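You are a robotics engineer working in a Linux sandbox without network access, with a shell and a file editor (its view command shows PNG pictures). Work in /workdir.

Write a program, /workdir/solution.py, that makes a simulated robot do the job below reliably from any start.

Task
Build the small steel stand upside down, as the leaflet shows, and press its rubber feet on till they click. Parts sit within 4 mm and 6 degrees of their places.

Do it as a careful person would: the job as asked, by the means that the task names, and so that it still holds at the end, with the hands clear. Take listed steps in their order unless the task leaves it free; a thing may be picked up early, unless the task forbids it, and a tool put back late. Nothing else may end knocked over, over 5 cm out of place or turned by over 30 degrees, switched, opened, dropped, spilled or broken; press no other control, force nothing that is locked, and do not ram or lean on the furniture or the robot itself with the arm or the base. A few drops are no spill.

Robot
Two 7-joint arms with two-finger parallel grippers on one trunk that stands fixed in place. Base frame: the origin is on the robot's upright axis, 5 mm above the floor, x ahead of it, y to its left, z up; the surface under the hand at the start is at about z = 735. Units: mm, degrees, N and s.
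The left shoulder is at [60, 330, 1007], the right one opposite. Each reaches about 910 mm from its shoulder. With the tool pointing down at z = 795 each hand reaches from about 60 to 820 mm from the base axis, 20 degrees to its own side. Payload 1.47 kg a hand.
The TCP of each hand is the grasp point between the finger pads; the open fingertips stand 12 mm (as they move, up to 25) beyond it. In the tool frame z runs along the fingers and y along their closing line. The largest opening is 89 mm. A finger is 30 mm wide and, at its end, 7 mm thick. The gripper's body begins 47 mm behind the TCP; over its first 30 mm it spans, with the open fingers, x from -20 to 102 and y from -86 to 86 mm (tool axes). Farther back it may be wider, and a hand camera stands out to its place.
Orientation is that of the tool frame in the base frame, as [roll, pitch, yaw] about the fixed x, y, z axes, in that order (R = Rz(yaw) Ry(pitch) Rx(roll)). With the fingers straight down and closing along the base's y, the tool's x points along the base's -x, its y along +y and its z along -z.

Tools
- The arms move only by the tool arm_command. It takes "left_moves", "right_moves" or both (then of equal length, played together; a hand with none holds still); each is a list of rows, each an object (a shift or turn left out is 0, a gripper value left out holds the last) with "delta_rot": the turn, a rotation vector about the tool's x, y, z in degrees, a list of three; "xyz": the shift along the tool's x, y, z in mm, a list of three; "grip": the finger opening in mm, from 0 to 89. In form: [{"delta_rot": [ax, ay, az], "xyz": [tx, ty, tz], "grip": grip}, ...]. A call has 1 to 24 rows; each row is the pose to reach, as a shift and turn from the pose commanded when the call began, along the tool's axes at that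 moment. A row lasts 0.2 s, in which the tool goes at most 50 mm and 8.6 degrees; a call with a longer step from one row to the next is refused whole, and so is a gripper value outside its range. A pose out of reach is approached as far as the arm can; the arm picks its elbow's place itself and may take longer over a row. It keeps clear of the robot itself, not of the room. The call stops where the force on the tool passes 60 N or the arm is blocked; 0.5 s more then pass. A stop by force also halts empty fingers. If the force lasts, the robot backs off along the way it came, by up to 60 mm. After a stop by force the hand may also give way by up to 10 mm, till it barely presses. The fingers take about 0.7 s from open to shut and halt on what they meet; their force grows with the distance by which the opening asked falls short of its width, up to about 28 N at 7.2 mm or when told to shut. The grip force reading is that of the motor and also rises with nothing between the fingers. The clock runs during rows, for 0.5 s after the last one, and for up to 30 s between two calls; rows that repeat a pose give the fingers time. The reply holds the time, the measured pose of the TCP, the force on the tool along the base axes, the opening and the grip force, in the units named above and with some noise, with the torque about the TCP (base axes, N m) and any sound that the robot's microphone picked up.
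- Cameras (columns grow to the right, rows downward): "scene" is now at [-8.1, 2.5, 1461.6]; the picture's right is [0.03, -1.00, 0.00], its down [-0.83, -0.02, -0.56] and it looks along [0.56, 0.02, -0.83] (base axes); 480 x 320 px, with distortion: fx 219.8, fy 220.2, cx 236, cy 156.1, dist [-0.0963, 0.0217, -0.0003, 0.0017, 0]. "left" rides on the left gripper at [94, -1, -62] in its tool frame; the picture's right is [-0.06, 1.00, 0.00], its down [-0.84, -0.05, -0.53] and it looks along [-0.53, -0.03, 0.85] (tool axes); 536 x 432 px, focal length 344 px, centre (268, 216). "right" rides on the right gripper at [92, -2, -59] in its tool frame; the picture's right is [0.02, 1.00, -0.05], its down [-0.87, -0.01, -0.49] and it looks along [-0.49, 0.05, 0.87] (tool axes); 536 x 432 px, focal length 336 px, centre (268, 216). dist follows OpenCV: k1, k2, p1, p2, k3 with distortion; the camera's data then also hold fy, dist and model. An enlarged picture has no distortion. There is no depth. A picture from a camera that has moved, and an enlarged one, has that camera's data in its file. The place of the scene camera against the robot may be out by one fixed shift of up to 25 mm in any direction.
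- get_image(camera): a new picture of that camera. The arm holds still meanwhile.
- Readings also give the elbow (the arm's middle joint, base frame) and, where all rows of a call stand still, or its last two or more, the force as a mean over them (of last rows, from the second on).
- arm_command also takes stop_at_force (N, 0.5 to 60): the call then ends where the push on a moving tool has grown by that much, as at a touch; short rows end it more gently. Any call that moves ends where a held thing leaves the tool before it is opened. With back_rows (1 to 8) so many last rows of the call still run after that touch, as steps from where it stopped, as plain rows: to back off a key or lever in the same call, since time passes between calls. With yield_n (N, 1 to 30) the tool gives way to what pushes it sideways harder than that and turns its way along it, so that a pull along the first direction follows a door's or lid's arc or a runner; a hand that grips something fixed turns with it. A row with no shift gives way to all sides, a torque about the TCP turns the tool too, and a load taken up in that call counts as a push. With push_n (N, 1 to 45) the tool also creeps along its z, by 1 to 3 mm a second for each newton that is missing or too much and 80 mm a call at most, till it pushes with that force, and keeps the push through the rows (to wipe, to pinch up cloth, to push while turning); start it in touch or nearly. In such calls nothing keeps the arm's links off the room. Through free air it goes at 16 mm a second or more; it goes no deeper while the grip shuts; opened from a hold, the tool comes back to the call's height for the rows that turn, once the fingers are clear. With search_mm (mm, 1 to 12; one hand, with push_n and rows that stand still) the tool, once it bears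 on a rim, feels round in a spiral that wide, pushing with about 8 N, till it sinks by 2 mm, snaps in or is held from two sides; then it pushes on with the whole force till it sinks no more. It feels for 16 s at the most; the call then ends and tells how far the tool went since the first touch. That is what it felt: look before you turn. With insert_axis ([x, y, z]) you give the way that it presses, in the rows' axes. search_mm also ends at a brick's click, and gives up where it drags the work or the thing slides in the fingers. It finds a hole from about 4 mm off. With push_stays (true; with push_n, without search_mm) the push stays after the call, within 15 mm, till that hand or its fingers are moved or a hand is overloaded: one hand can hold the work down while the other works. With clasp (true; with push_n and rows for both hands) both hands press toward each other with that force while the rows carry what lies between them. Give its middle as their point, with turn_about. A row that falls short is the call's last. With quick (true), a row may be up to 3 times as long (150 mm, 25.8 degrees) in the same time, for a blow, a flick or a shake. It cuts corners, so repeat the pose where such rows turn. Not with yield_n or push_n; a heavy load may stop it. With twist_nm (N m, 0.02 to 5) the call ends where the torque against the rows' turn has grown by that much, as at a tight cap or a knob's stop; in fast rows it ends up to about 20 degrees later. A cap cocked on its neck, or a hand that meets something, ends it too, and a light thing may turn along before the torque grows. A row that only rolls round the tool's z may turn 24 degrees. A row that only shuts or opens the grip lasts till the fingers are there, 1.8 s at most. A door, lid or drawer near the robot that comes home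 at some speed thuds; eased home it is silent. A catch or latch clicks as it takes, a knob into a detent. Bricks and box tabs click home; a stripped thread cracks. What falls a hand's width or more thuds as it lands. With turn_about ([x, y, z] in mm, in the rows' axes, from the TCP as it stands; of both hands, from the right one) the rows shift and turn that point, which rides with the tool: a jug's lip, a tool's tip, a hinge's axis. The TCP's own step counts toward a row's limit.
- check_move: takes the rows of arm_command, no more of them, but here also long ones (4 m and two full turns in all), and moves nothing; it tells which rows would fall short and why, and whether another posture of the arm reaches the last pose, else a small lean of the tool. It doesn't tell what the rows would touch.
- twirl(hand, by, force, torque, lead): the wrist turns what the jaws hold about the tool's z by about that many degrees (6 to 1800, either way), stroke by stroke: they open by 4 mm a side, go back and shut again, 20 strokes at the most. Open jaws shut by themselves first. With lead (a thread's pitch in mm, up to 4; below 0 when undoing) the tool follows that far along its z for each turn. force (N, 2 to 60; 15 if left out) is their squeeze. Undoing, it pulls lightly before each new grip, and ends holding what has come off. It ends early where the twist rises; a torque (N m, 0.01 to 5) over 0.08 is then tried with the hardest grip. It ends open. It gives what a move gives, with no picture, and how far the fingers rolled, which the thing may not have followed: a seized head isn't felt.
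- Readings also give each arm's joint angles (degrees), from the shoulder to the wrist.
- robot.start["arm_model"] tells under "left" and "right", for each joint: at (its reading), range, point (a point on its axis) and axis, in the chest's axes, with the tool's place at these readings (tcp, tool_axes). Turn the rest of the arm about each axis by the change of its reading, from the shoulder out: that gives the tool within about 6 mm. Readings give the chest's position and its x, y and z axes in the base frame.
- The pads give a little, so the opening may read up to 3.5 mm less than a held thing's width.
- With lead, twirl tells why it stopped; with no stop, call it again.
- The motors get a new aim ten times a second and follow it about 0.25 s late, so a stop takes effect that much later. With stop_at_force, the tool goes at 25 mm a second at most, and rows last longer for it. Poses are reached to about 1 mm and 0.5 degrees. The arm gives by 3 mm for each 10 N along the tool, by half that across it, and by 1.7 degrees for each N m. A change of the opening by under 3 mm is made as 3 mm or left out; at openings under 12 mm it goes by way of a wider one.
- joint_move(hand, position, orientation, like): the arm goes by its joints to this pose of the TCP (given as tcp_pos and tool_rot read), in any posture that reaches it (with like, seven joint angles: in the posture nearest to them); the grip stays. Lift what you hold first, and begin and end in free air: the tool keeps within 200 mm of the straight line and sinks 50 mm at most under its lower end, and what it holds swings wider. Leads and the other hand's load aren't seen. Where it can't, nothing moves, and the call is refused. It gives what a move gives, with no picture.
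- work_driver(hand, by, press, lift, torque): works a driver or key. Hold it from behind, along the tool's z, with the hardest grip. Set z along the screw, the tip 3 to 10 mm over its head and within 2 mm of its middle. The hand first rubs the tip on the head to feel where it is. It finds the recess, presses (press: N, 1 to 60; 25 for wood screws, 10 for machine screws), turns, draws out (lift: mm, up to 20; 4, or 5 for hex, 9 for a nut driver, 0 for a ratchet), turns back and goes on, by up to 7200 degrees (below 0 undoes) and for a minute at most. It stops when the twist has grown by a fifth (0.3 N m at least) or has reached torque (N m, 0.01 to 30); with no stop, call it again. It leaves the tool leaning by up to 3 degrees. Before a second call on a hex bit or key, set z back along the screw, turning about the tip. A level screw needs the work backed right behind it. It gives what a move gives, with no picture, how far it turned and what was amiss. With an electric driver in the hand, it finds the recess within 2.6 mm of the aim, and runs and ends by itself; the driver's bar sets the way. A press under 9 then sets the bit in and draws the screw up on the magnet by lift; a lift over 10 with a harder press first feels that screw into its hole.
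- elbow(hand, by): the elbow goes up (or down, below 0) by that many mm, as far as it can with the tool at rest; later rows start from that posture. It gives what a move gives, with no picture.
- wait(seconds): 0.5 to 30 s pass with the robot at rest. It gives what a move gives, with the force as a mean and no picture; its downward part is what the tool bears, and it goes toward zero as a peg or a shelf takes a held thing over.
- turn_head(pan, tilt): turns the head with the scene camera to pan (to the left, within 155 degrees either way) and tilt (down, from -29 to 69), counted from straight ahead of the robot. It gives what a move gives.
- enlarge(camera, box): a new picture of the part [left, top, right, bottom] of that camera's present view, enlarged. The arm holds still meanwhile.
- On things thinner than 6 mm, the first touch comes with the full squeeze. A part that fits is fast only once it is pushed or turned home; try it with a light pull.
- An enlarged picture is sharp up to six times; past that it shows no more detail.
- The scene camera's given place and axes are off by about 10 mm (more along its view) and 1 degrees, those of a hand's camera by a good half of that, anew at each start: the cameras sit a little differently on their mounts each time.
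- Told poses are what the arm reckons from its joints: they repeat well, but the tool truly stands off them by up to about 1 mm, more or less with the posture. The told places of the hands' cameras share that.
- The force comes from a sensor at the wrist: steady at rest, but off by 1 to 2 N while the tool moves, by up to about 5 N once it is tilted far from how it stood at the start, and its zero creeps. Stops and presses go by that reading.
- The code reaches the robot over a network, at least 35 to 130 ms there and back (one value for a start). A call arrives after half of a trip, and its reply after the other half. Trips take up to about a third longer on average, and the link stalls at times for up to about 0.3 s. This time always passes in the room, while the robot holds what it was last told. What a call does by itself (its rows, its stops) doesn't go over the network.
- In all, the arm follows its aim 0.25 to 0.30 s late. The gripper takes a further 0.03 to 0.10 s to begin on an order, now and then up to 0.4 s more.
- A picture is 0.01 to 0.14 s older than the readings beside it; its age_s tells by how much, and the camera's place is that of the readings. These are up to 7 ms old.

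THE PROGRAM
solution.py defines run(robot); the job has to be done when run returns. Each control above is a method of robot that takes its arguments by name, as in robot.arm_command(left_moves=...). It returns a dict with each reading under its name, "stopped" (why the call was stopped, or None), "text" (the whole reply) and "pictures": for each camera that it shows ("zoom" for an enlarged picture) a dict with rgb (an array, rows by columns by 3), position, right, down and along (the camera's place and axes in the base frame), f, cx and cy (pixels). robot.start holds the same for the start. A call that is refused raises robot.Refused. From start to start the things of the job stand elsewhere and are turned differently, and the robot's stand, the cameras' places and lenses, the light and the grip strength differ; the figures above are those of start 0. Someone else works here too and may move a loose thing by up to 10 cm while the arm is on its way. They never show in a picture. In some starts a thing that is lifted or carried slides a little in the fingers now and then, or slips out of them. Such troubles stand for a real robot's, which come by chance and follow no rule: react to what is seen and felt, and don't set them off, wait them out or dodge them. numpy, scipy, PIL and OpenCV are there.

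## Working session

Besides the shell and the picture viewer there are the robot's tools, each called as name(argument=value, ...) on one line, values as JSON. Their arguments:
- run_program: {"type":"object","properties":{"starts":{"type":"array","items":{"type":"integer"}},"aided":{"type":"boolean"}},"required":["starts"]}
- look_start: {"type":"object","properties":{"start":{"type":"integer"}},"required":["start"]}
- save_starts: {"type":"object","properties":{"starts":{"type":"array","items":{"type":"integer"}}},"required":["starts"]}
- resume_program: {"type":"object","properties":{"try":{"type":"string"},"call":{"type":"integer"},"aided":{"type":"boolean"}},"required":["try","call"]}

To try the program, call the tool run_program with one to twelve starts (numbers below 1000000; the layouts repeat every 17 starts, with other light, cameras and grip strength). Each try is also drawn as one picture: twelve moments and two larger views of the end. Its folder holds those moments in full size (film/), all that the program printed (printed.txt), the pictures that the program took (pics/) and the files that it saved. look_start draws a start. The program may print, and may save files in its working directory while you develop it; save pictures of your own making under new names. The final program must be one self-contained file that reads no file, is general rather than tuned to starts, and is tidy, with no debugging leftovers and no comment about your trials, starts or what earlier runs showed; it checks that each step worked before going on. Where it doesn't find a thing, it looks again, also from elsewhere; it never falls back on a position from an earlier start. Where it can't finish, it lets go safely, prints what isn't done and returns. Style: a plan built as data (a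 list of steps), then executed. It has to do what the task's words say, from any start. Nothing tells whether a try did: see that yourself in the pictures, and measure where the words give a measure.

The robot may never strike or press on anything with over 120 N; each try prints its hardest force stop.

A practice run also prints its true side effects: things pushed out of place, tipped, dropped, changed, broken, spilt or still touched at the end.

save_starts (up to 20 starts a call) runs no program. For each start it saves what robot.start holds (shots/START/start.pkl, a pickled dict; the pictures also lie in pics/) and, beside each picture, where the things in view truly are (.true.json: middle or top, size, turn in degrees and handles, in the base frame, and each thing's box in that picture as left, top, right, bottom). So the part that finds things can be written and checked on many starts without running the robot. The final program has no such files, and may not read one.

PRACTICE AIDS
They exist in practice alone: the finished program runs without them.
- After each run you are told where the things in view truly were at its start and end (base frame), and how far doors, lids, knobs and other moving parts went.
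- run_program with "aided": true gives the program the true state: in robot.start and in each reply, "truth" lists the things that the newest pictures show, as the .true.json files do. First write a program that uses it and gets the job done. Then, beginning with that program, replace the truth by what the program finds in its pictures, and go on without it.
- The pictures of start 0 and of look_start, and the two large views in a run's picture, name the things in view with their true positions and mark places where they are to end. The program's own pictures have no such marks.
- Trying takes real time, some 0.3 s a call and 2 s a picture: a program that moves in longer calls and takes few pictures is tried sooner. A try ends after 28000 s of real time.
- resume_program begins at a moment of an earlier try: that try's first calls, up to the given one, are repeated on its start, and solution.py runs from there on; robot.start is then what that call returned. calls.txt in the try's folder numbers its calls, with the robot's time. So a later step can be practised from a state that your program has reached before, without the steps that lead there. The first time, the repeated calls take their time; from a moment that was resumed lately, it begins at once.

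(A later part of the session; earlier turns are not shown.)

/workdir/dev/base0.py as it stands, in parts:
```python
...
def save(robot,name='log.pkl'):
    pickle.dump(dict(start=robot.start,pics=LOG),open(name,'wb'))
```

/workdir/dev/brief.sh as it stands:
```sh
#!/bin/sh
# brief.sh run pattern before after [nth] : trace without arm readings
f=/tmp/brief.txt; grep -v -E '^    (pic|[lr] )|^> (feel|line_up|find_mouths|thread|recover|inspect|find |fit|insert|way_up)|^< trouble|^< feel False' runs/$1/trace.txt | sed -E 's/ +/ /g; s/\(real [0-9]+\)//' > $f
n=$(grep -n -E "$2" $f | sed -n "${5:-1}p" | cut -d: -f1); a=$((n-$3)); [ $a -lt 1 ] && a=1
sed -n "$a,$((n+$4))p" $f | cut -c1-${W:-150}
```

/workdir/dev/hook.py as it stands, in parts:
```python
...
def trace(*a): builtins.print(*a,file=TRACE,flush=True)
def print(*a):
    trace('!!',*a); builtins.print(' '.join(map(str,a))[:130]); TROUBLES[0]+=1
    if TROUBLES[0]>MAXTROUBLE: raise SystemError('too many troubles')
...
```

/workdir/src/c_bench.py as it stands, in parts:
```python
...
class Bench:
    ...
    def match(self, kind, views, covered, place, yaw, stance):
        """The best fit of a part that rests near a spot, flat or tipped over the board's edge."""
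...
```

View /tmp/m.png

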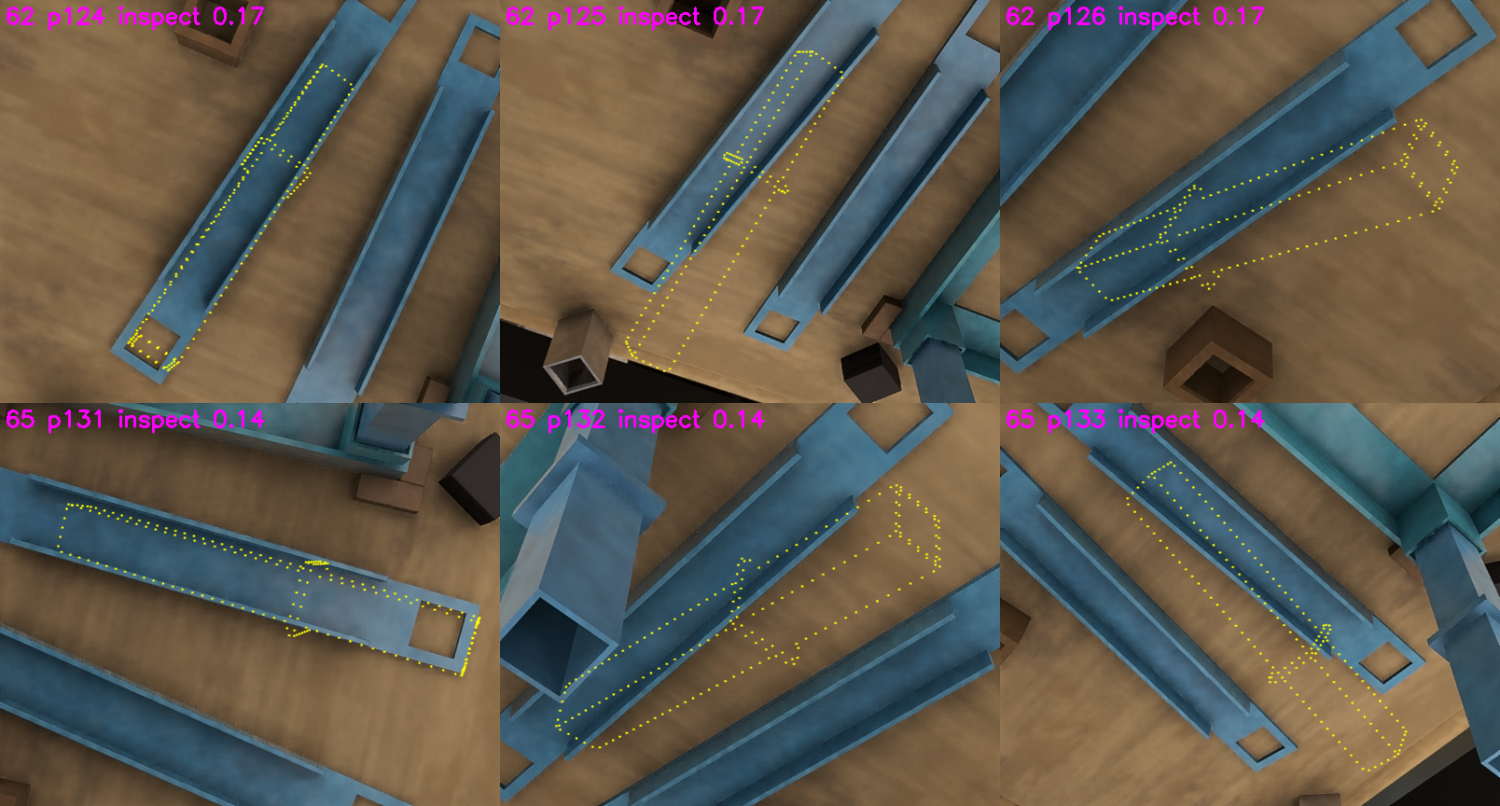

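```bash
cd /workdir && for r in 107 109; do dev/brief.sh 030_start$r "INJECTED long" 0 900 | grep -E "^< inspect|!!|INJ|^> pick" | cut -c1-120 | awk '!s[substr($0,0,22)]++ || /INJ|pick/' | head -32; done; python3 - <<'E'
from PIL import Image
import glob
ims=[]
for r in 107,109:
    fs=sorted(glob.glob(f'/workdir/runs/030_start{r}/film/*'))
    ims+=[Image.open(fs[k]).convert('RGB') for k in (5,11)]
m=Image.new('RGB',(1280,800))
for k,i in enumerate(ims): m.paste(i,(k%2*640,k//2*400))
m.save('/tmp/m.png')
E
```

```text
INJECTED long rail [623.97 -78.78 974.5 ]
!! fit long rail 1: test drop
< inspect [582.31 152.66 754.27] [582.3 152.7 747.4] z[-0. 0. 1.] yaw -5.1
> pick long rail cost 0.9 left w32 lean 0 [ 7. 0. 27.] open 52/46 
< inspect [720.72 -51.39 765.9 ] [722.5 -51.5 772.5] z[-0.27 0.01 -0.96] yaw 46.7
> pick long rail cost 0.6 right w32 lean 10 [25. 0. 29.] open 52/46 
> pick leg cost 0.5 left w20 lean -30 [ 6. 0. 158.] open 40/34 
> pick leg cost 1.3 right w20 lean 30 [ -6. 0. 158.] open 40/34 
> pick leg cost 0.1 left w20 lean -15 [ 3. 0. 159.] open 40/34 
> pick leg cost 0.1 right w20 lean -15 [ 3. 0. 159.] open 40/34 
!! fit long rail 2: there is no way to grasp the long rail
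< inspect [ 388.96 -365.55 831.79] [ 389. -365.6 747.4] z[ 0. -0. 1.] yaw -51.2
> pick leg cost 0.2 right w20 lean -15 [ 3. 0. 159.] open 40/34 
< inspect [459.49 271.23 832.36] [459.5 271.2 748. ] z[-0. -0. 1.] yaw -95.8
> pick leg cost 0.1 left w20 lean -15 [ 3. 0. 159.] open 40/34 
< inspect [552.14 199.27 832.17] [552.1 199.3 747.8] z[0. 0. 1.] yaw -95.4
> pick leg cost 0.5 left w20 lean -30 [ 6. 0. 158.] open 40/34 
< inspect [471.78 207.95 832.02] [471.8 208. 747.7] z[-0. -0. 1.] yaw 84.1
> pick leg cost 1.2 left w20 lean 15 [ -3. 0. 159.] open 40/34 
< inspect [544.1 120.08 754.49] [544.1 120.1 747.6] z[-0. -0. 1.] yaw -5.7
> pick long rail cost 0.6 right w32 lean 10 [25. 0. 29.] open 52/46 
INJECTED long rail [495.6 -22.74 977.11]
!! fit long rail 2: test drop
< inspect [504.43 -16.89 779.27] [504.4 -16.9 786.1] z[-0. 0. -1.] yaw 32.4
> pick leg cost 0.2 left w20 lean 15 [ -3. 0. 159.] open 40/34 
> pick leg cost 0.7 left w20 lean 30 [ -6. 0. 158.] open 40/34 
> pick leg cost 1.2 left w20 lean -30 [ 6. 0. 158.] open 40/34 
> pick leg cost 0.6 right w20 lean 15 [ -3. 0. 159.] open 40/34 
< inspect [455.23 229.99 831.96] [455.2 230. 747.6] z[-0. 0. 1.] yaw 39.8
> pick leg cost 0.0 left w20 lean 0 [ 0. 0. 160.] open 40/34 
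< inspect [584.88 134.07 832.3 ] [584.9 134.1 747.9] z[0. 0. 1.] yaw 39.0
> pick leg cost 0.2 left w20 lean 15 [ -3. 0. 159.] open 40/34 
INJECTED long rail [475.53 -9.22 967.85]
!! fit long rail 1: test drop
< inspect [468.52 14.03 785.01] [468.5 14. 778.6] z[-0. -0. 1.] yaw -64.8
> pick long rail cost 1.3 right w30 lean 0 [39. 0. 27.] open 50/44 
INJECTED long rail [459.07 14.52 970.21]
< inspect [461.53 15.84 785.07] [461.5 15.8 778.7] z[-0. -0. 1.] yaw -65.8
> pick long rail cost 1.3 right w30 lean 0 [39. 0. 27.] open 50/44 
< inspect [232.34 182.53 762.2 ] [232.3 182.5 755.8] z[-0. -0. 1.] yaw -88.1
> pick long rail cost 2.3 left w30 lean -10 [41. 0. 29.] open 50/44 
< inspect [ 593.62 -396.18 760.49] [ 592.9 -396.2 754.1] z[ 0.11 -0. 0.99] yaw -1.5
> pick short rail cost 2.5 right w30 lean 0 [-30. 0. 27.] open 50/44 
INJECTED short rail [ 408.73 -144.2 968.01]
!! fit short rail 1: test drop
< inspect [ 434.94 -182.82 765.2 ] [ 435. -181.1 759. ] z[-0.01 -0.27 0.96] yaw -2.6
> pick long rail cost 0.5 left w30 lean 0 [19. 0. 27.] open 50/44 
< inspect [346.52 239.31 762.32] [346.5 239.3 755.9] z[-0. -0. 1.] yaw -44.8
> pick long rail cost 0.9 left w30 lean 0 [19. 0. 27.] open 50/44 
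< inspect [ 609.3 -252.15 759.08] [ 608.7 -252.1 752.7] z[ 0.1 -0. 0.99] yaw 4.3
> pick short rail cost 3.0 right w30 lean 0 [-45. 0. 27.] open 50/44 
INJECTED short rail [ 495.88 -257.93 1015.67]
< inspect [ 524.13 -259.75 761.27] [ 524.1 -259.7 754.9] z[0. 0. 1.] yaw -0.1
> pick short rail cost 0.5 right w30 lean 0 [10. 0. 27.] open 50/44 
< inspect [ 434.99 -182.83 765.15] [ 435.1 -181.1 759. ] z[-0.01 -0.26 0.96] yaw -2.6
> pick short rail cost 0.4 right w30 lean -10 [12. 0. 29.] open 50/44 
> pick long rail cost 1.2 left w30 lean 0 [19. 0. 27.] open 50/44 
!! fit short rail 2: there is no way to grasp the short rail
< inspect [346.43 239.79 762.41] [346.4 239.8 756. ] z[-0. -0. 1.] yaw -44.6
> pick long rail cost 1.4 left w30 lean -10 [21. 0. 29.] open 50/44 
< inspect [ 448.69 -259.98 761.1 ] [ 448.7 -260. 754.7] z[-0. -0. 1.] yaw 0.2
> pick short rail cost 0.4 right w30 lean -10 [12. 0. 29.] open 50/44 
< inspect [ 435.01 -182.67 765.25] [ 435.1 -181. 759.1] z[-0.01 -0.26 0.96] yaw -2.6
> pick short rail cost 0.8 right w30 lean 0 [10. 0. 27.] open 50/44 
```

View /tmp/m.png

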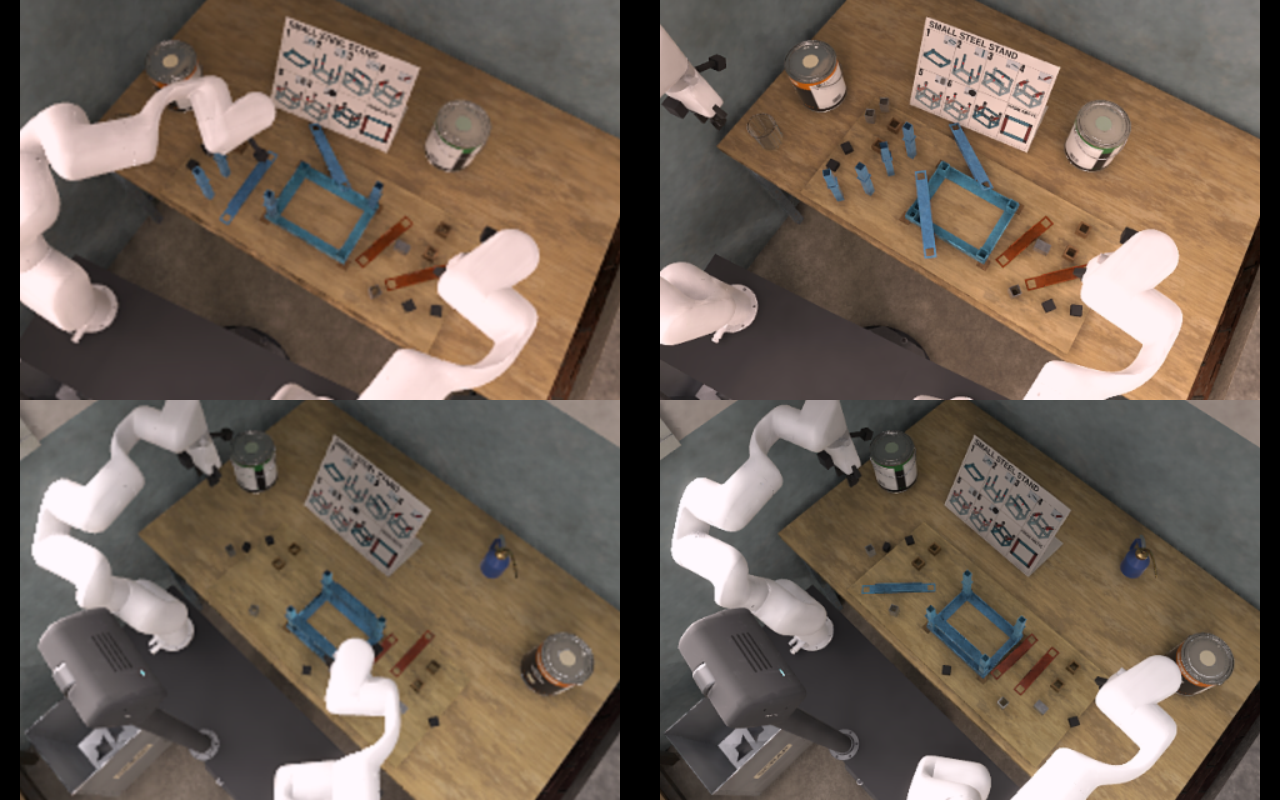

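```bash
cd /workdir && grep -A1 "^> find (" runs/030_start103/trace.txt | grep -B1 -E "(odd|high)_fits.*t(.[0-9]|1[0-9][0-9])" | grep -v "^--" | paste - - | sed -E 's/ +/ /g' | awk '{print $4, $(NF-2),$(NF-1),$NF}' | tr '\n' ';'; echo; for r in runs/026_* runs/030_start10[679] runs/029_start90; do echo $r; python3 - $r <<'E'
import sys,re
L=[l for l in open(sys.argv[1]+'/trace.txt') if l.startswith(('> find (','< find '))];prev={}
for a,b in zip(L[::2],L[1::2]):
    m=re.match(r'< find (.*) (\w+_fits)(.*)',b);n=m[3].count('[')
    if m[2]!='plain_fits' and n>prev[m[1]]: print('   ',a.split('(')[1],m[2],m[3].split('[')[-1])
    prev[m[1]]=n
E
done
```

```text
35) [382. 62. 773.]t87;61) [416. 137. 804.]t115;64) [403. 74. 796.]t72;88) [412. 144. 775.]t89;93) [416. 73. 799.]t109;95) [388. 71. 780.]t86;100) [424. 139. 796.]t76;112) [413. 129. 804.]t75;114) [401. 71. 794.]t74;116) [388. 71. 779.]t87;136) [412. 74. 799.]t109;141) [408. 138. 805.]t115;
runs/026_start68
    'short rail', 65)  odd_fits  480. -230.  760.]t91
runs/026_start70
runs/026_start72
    'leg', 14)  odd_fits 486. -71. 767.]t99
    'long rail', 48)  odd_fits 491. 143. 771.]t7
    'long rail', 53)  high_fits 446. -30. 861.]t0
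runs/026_start73
runs/030_start106
    'leg', 17)  odd_fits  578. -139.  778.]t108
    'long rail', 64)  odd_fits 529.  33. 776.]t93
    'long rail', 74)  odd_fits 569.  85. 773.]t8
    'short rail', 75)  odd_fits  541. -192.  750.]t0
runs/030_start107
    'leg', 34)  odd_fits 602.  62. 775.]t97
    'leg', 36)  odd_fits 512. 139. 772.]t90
    'long rail', 58)  odd_fits 720. -51. 765.]t166
    'long rail', 111)  odd_fits 505. -17. 780.]t180
    'long rail', 161)  odd_fits 724. -51. 766.]t165
runs/030_start109
runs/029_start90
```

```bash
cd /workdir && ls && wc -l src/* && cat mk.sh && cat src/c_bench.py
```

```text
__pycache__
dev
mk.sh
mki.sh
mont.py
pics
runs
shots
solution.py
src
start0
  225 src/a_geometry.py
  323 src/b_view.py
  267 src/c_bench.py
  281 src/d_hand.py
  183 src/e_plan.py
  534 src/f_job.py
 1813 total
#!/bin/sh
# ./mk.sh N : dev build that stops after N troubles; ./mk.sh : clean build
cd /workdir
if [ -n "$1" ]; then (cat src/[a-y]_*.py dev/hook.py; echo "MAXTROUBLE=$1") > solution.py; else cat src/[a-y]_*.py > solution.py; fi
python3 -m py_compile solution.py && (python3 -m pyflakes solution.py 2>/dev/null | head)


# ---------------------------------------------------------------------------- the bench

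TALLEST = 265.0
FLAT = [4, 4, 2, 0.7, 0.7, 5]
LOOSE = [4, 4, 3, 6, 6, 6]


class Part:
    """One part of the kit; its likenesses are the turns that leave it looking the same."""

    def __init__(self, kind, shape, pose):
        self.kind, self.shape, self.pose = kind, shape, pose
        self.seat, self.clicked = None, False
        self.tried, self.pressed_by = [], []
        turns = [turn(z=yaw) for yaw in range(0, 360, 180 if "rail" in kind else 90)]
        self.likenesses = turns + [shape.flip @ each for each in turns if kind == "sleeve"]

    @property
    def middle(self):
        return apply(self.pose, self.shape.middle)

    @property
    def body(self):
        return self.shape.boxes, self.pose

    @property
    def hull(self):
        return self.shape.hull, self.pose

    @property
    def holes(self):
        """The points of its underside that go over a leg or, of a leg, into a socket."""
        reach = (self.shape.size[0] - self.shape.size[1]) / 2
        return np.array([(x, 0, 0) for x in ((reach, -reach) if reach else (0,))])

    @property
    def upright(self):
        return angle(self.pose[:3, 2], UP) < 4

    @property
    def can_bear(self):
        """Whether a fallen part may come to lie on this one."""
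        return self.seat is not None or self.shape.radius > 50

    def outline(self, margin):
        return apply(self.pose, corners(self.shape.hull + [[-margin], [margin]]))


def colour_share(part, views, covered=None):
    """How much of the part's outline has its colour in the views, leaving out the pixels that are covered."""
    covered = covered or [view.silhouette([view.fingers]) for view in views]
    masks = [view.silhouette([part.body]) & ~mask for view, mask in zip(views, covered)]
    likeness = np.concatenate([view.colours[COLOUR[part.kind]][mask] for view, mask in zip(views, masks)])
    return likeness.sum() / (len(likeness) + 100)


class Bench:
    """What is known of the board, the frame on it and the parts."""

    CELL = 3.0

    def __init__(self, frame, scale):
        self.frame, self.scale, self.level = frame, scale, frame[2, 3]
        self.shapes = {kind: Shape(np.array(boxes) * scale, 2.5 if kind in ("sleeve", "foot") else 4.0)
                       for kind, boxes in KIT.items()}
        self.leg_end = Shape(self.shapes["leg"].boxes, 1.5, above=self.shapes["leg"].size[2] - 12)
        self.board = np.array([BOARD]) * scale
        self.fixtures = [(np.array(boxes) * scale, frame) for boxes in (KIT["frame"], HOLDERS, CHOCKS)]
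        self.parts, self.vacated = [], []
        x, y = np.meshgrid(np.arange(-660, 661, self.CELL), np.arange(-390, 391, self.CELL), indexing="ij")
        self.grid = apply(frame, np.stack([x, y, 0 * x], -1))

    def seat(self, kind, number):
        *place, yaw = SEATS[kind][number]
        return self.frame @ shift(*np.array(place) * self.scale) @ turn(z=yaw)

    def loose(self, kind=None):
        return [part for part in self.parts if part.seat is None and kind in (None, part.kind)]

    def seated(self, kind):
        return {part.seat: part for part in self.parts if part.kind == kind and part.seat is not None}

    def free_seats(self, kind):
        return [number for number in range(len(SEATS[kind])) if number not in self.seated(kind)]

    def missing(self):
        return [kind for kind in COLOUR if sum(part.kind == kind for part in self.parts) < len(SEATS[kind])]

    def forget(self, part):
        self.parts.remove(part)
        self.vacated.append(part.middle)

    def bodies(self, *without):
        return self.fixtures + [part.body for part in self.parts if part not in without]

    def screens(self, *without):
        return self.bodies(*without) + [(self.board - (0, 0, 1.5), self.frame)]

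    def beyond_board(self, points):
        """How far points lie outside the board's ends and outside its sides."""
        return abs(apply(inv(self.frame), points)[..., :2]) - self.board[0, 1, :2]

    def beyond_stand(self, points):
        """How far points lie outside the rectangle of the legs."""
        return (abs(apply(inv(self.frame), points)[..., :2]) - SPAN * self.scale).max(-1)

    def past_board(self, points):
        """How far points reach out over the board's far side or its ends, where other things stand."""
        x, y, _ = apply(inv(self.frame), points).T
        return np.maximum(abs(x) - self.board[0, 1, 0] - 30, y - self.board[0, 1, 1]).T

    def ceiling(self, points):
        """The heights above which nothing is in the way."""
        return self.level + np.interp(self.past_board(points), (-25, 10), (LEG_TOP * self.scale + 45, TALLEST))

    def unlikely(self, points):
        """A handicap for finds that lie far from the board, or in mid-air."""
        afloat = (points[..., 2] > self.level + 50) & (self.beyond_stand(points) > 25)
        return np.clip(self.beyond_board(points).max(-1) - 70, 0, None) / 500 + afloat

    def ground(self, points):
        """The height of the board or the table under the points."""
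        return self.level + self.board[0, 0, 2] * (self.beyond_board(points).max(-1) > -2)

    def relief(self, floor):
        """Like ground, but with the fixtures, the loose parts and the stand up to that floor on it."""
        heights = self.ground(self.grid)
        bearing = [part.body for part in self.parts if part.seat is None or part.outline(0)[..., 2].max() < floor + 15]

        def cells(points):
            index = (points - self.grid[0, 0]) @ self.frame[:3, :2] / self.CELL
            return np.clip(index.round().astype(np.int32), 0, np.array(heights.shape, np.int32) - 1)

        for boxes, pose in self.fixtures + bearing:
            for points in apply(pose, corners(boxes)):
                outline = cv2.convexHull(cells(points)[:, [1, 0]])
                under = cv2.fillConvexPoly(np.zeros(heights.shape, np.uint8), outline, 1)
                heights = np.maximum(heights, under * points[:, 2].max())
        return lambda points: heights[tuple(cells(points).T)].T

    @staticmethod
    def rested(shape, orientation, places, ground):
        """Where the shape's middle comes to lie when it is lowered at each of the places."""
        edge = apply(orientation, shape.points[::3] - shape.middle)
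        height = (ground(places[:, None] + edge) - edge[:, 2]).max(1)
        return np.column_stack([places[:, :2], height])

    def patches(self, kind, views, covered, height):
        """Spots where a part may lie at that height over the board, best first, as (merit, place, yaw, stance).

        Most parts are told by their colour; sleeves mirror the board, and are told by their outline.
        """
        shape, floor, spots = self.shapes[kind], self.grid + height * UP, []
        for stance in stances_of(kind):
            size = abs(stance[:3, :3] @ shape.size)
            plane = floor + UP * max(size[2] / 2 - 4, size[2] - 8 - size[2] / 10)
            total, count = np.zeros(plane.shape[:2]), np.full(plane.shape[:2], 0.3)
            for view, mask in zip(views, covered):
                cue = view.colours[COLOUR[kind]]
                if kind == "sleeve":
                    cue = view.rectangles(size[:2] / view.pixel_size(view.on_plane(view.centre, plane[0, 0, 2])), mask)
                pixels = view.project(plane)
                seen = view.covers(pixels) * sample((~mask).astype(np.float32), pixels)
                total += seen * sample(cue, pixels)
                count += seen
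            cells = int((norm(size[:2]) / 2 + 15) / self.CELL)
            around = np.mgrid[-cells:cells + 1, -cells:cells + 1].transpose(1, 2, 0) * self.CELL
            yaws, merits = np.arange(0, 180, 3 if size[0] > 100 else 30), []
            for yaw in yaws:
                outside = (abs(around @ turn(z=yaw)[:2, :2]) - size[:2] / 2).max(-1)
                inside, beside = outside < 0, (outside > 4) & (outside < 12)
                merits.append(cv2.filter2D((total / count).astype(np.float32), -1,
                                           inside / inside.sum() - 0.8 * beside / beside.sum()))
            merit, best_yaw = np.max(merits, 0), yaws[np.argmax(merits, 0)]
            merit -= self.unlikely(floor).astype(np.float32)
            peaks = (merit > 0.25) & (merit >= cv2.dilate(merit, np.ones((11, 11), np.uint8)))
            spots += [(m, place, yaw + heading(self.frame[:, 0]), stance)
                      for m, place, yaw in zip(merit[peaks], floor[peaks], best_yaw[peaks])]
        return sorted(spots, key=lambda spot: -spot[0])

    def match(self, kind, views, covered, place, yaw, stance):
        """The best fit of a part that rests near a spot, flat or tipped over the board's edge."""
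        shape = self.shapes[kind]
        length, width, _ = abs(stance[:3, :3] @ shape.size)
        yaws = yaw + (np.arange(-3, 4, 1.5) if length > 100 else np.arange(0, 90 if length == width else 180, 9))
        beyond = self.beyond_board(place)
        tilts = [0]
        if abs(beyond.max()) < 0.6 * length:
            tilts += [5, 10, 20, 30] if length > 100 else [20, 38]
        outward = self.frame[:3, beyond.argmax()]
        hinge = np.cross(UP, outward) * np.sign(outward @ (place - self.frame[:3, 3]))
        turns = np.array([turn(*hinge * tilt) @ turn(z=each) @ stance for tilt in tilts for each in yaws])
        places = place + np.mgrid[-12:13:3, -12:13:3, 0:1].reshape(3, -1).T
        flat = len(tilts) == 1 and (kind != "leg" or length == width)
        return self.settle(kind, views, covered, turns, places, self.ground, FLAT if flat else LOOSE)

    def match_propped(self, kind, views, covered, place, yaw, stance):
        """The best fit of a part that lies anyhow near a spot, propped on other things."""
        shape, ground = self.shapes[kind], self.relief(place[2])
        if abs(stance[:3, :3] @ shape.size)[0] > 100:
            yaws, pitches, along = yaw + np.arange(-4, 5, 2), range(-36, 37, 4), 30
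        else:
            yaws, pitches, along = yaw + np.arange(0, 180, 10), range(-40, 41, 20), 15
        places = place + apply(turn(z=yaw), np.mgrid[-along:along + 1:3, -15:16:3, 0:1].reshape(3, -1).T)
        fits = []
        for roll in np.arange(0, 360, 22.5) if "rail" in kind else range(-30, 46, 15):
            turns = [turn(z=each) @ turn(y=pitch) @ turn(x=roll) @ stance for each in yaws for pitch in pitches]
            fits.append(self.settle(kind, views, covered, np.array(turns), places, ground, LOOSE))
        return max(fits, key=second)

    def settle(self, kind, views, covered, turns, places, ground, leeway):
        """Tries a part at rest in each turn at each place; gives the best pose, refined, and its support."""
        shape, place = self.shapes[kind], places.mean(0)
        middles = np.array([self.rested(shape, each, places, ground) for each in turns])
        near = [k for k, view in enumerate(views)
                if view.covers(view.project(place), -shape.radius / view.pixel_size(place))]
        views, covered = [views[k] for k in near], [covered[k] for k in near]
        pose = scan(shape, turns, middles, views, covered, 3.0)
        ways_round = [pose, pose @ shape.flip] if abs(pose[2, 2]) < 0.7 else [pose]
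        return max((refine(shape, each, views, leeway, 3.5, self.screens()) for each in ways_round), key=second)

    def plain_fits(self, kind, views, covered):
        """Parts that may rest on the board or the table, as (merit, pose, support)."""
        for merit, *spot in self.patches(kind, views, covered, 0)[:30]:
            yield merit, *self.match(kind, views, covered, *spot)

    def odd_fits(self, kind, views, covered):
        """Like plain_fits, for parts that are propped on other things."""
        for merit, *spot in self.patches(kind, views, covered, 0)[:8]:
            pose, support = self.match_propped(kind, views, covered, *spot)
            yield merit, *max(self.match(kind, views, covered, *spot), (pose, support - 0.08), key=second)

    def high_fits(self, kind, views, covered):
        """Like plain_fits, for parts that have fallen into a seat or onto the stand."""
        for number in self.free_seats(kind):
            yield 0.4, *refine(self.shapes[kind], self.seat(kind, number), views, LOOSE, 3.5, self.screens())
        for bearer, height in ("long rail", RAIL_TOP), ("leg", LEG_TOP):
            for merit, *spot in self.patches(kind, views, covered, height * self.scale)[:2 * bool(self.seated(bearer))]:
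                yield merit, *self.match_propped(kind, views, covered, *spot)

    def find(self, kind, views, fits):
        """Takes note of the new parts of this kind that the views show; gives the places that remain in doubt."""
        known = [part for part in self.parts if fits == self.plain_fits or part.kind == kind or not part.can_bear]
        covered = [view.silhouette([*self.fixtures, *(part.body for part in known), view.fingers], 2) for view in views]
        finds, doubts = [], []
        for merit, pose, support in fits(kind, views, covered):
            part = Part(kind, self.shapes[kind], pose)
            support -= 0.1 * sum(norm(place - part.middle) < 10 for place in self.vacated[-3:])
            if colour_share(part, views, covered) > 0.55:
                clear = support > (0.33 if fits == self.odd_fits else 0.45) and support + merit > 0.85
                (finds if clear else doubts).append((support + merit / 2, part))
        for _, part in sorted(finds, key=first, reverse=True):
            others = Solids(self.fixtures[:1] + [other.hull for other in known])
            if kind in self.missing() and Solids([part.hull]).gaps(others)[0] > -7:
                self.parts.append(part)
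                known.append(part)
        return [(score, part.middle) for score, part in doubts]

    def review(self, views):
        """Forgets the loose parts that the views show to be gone."""
        for part in self.loose():
            edge, screens = apply(part.pose, part.shape.sketch[0]), self.screens(part)
            showing = [view for view in views if view.sees(edge, screens).mean() > 0.7]
            if showing and refine(part.shape, part.pose, showing, FLAT, 3.5, screens)[1] < 0.25:
                self.forget(part)
```

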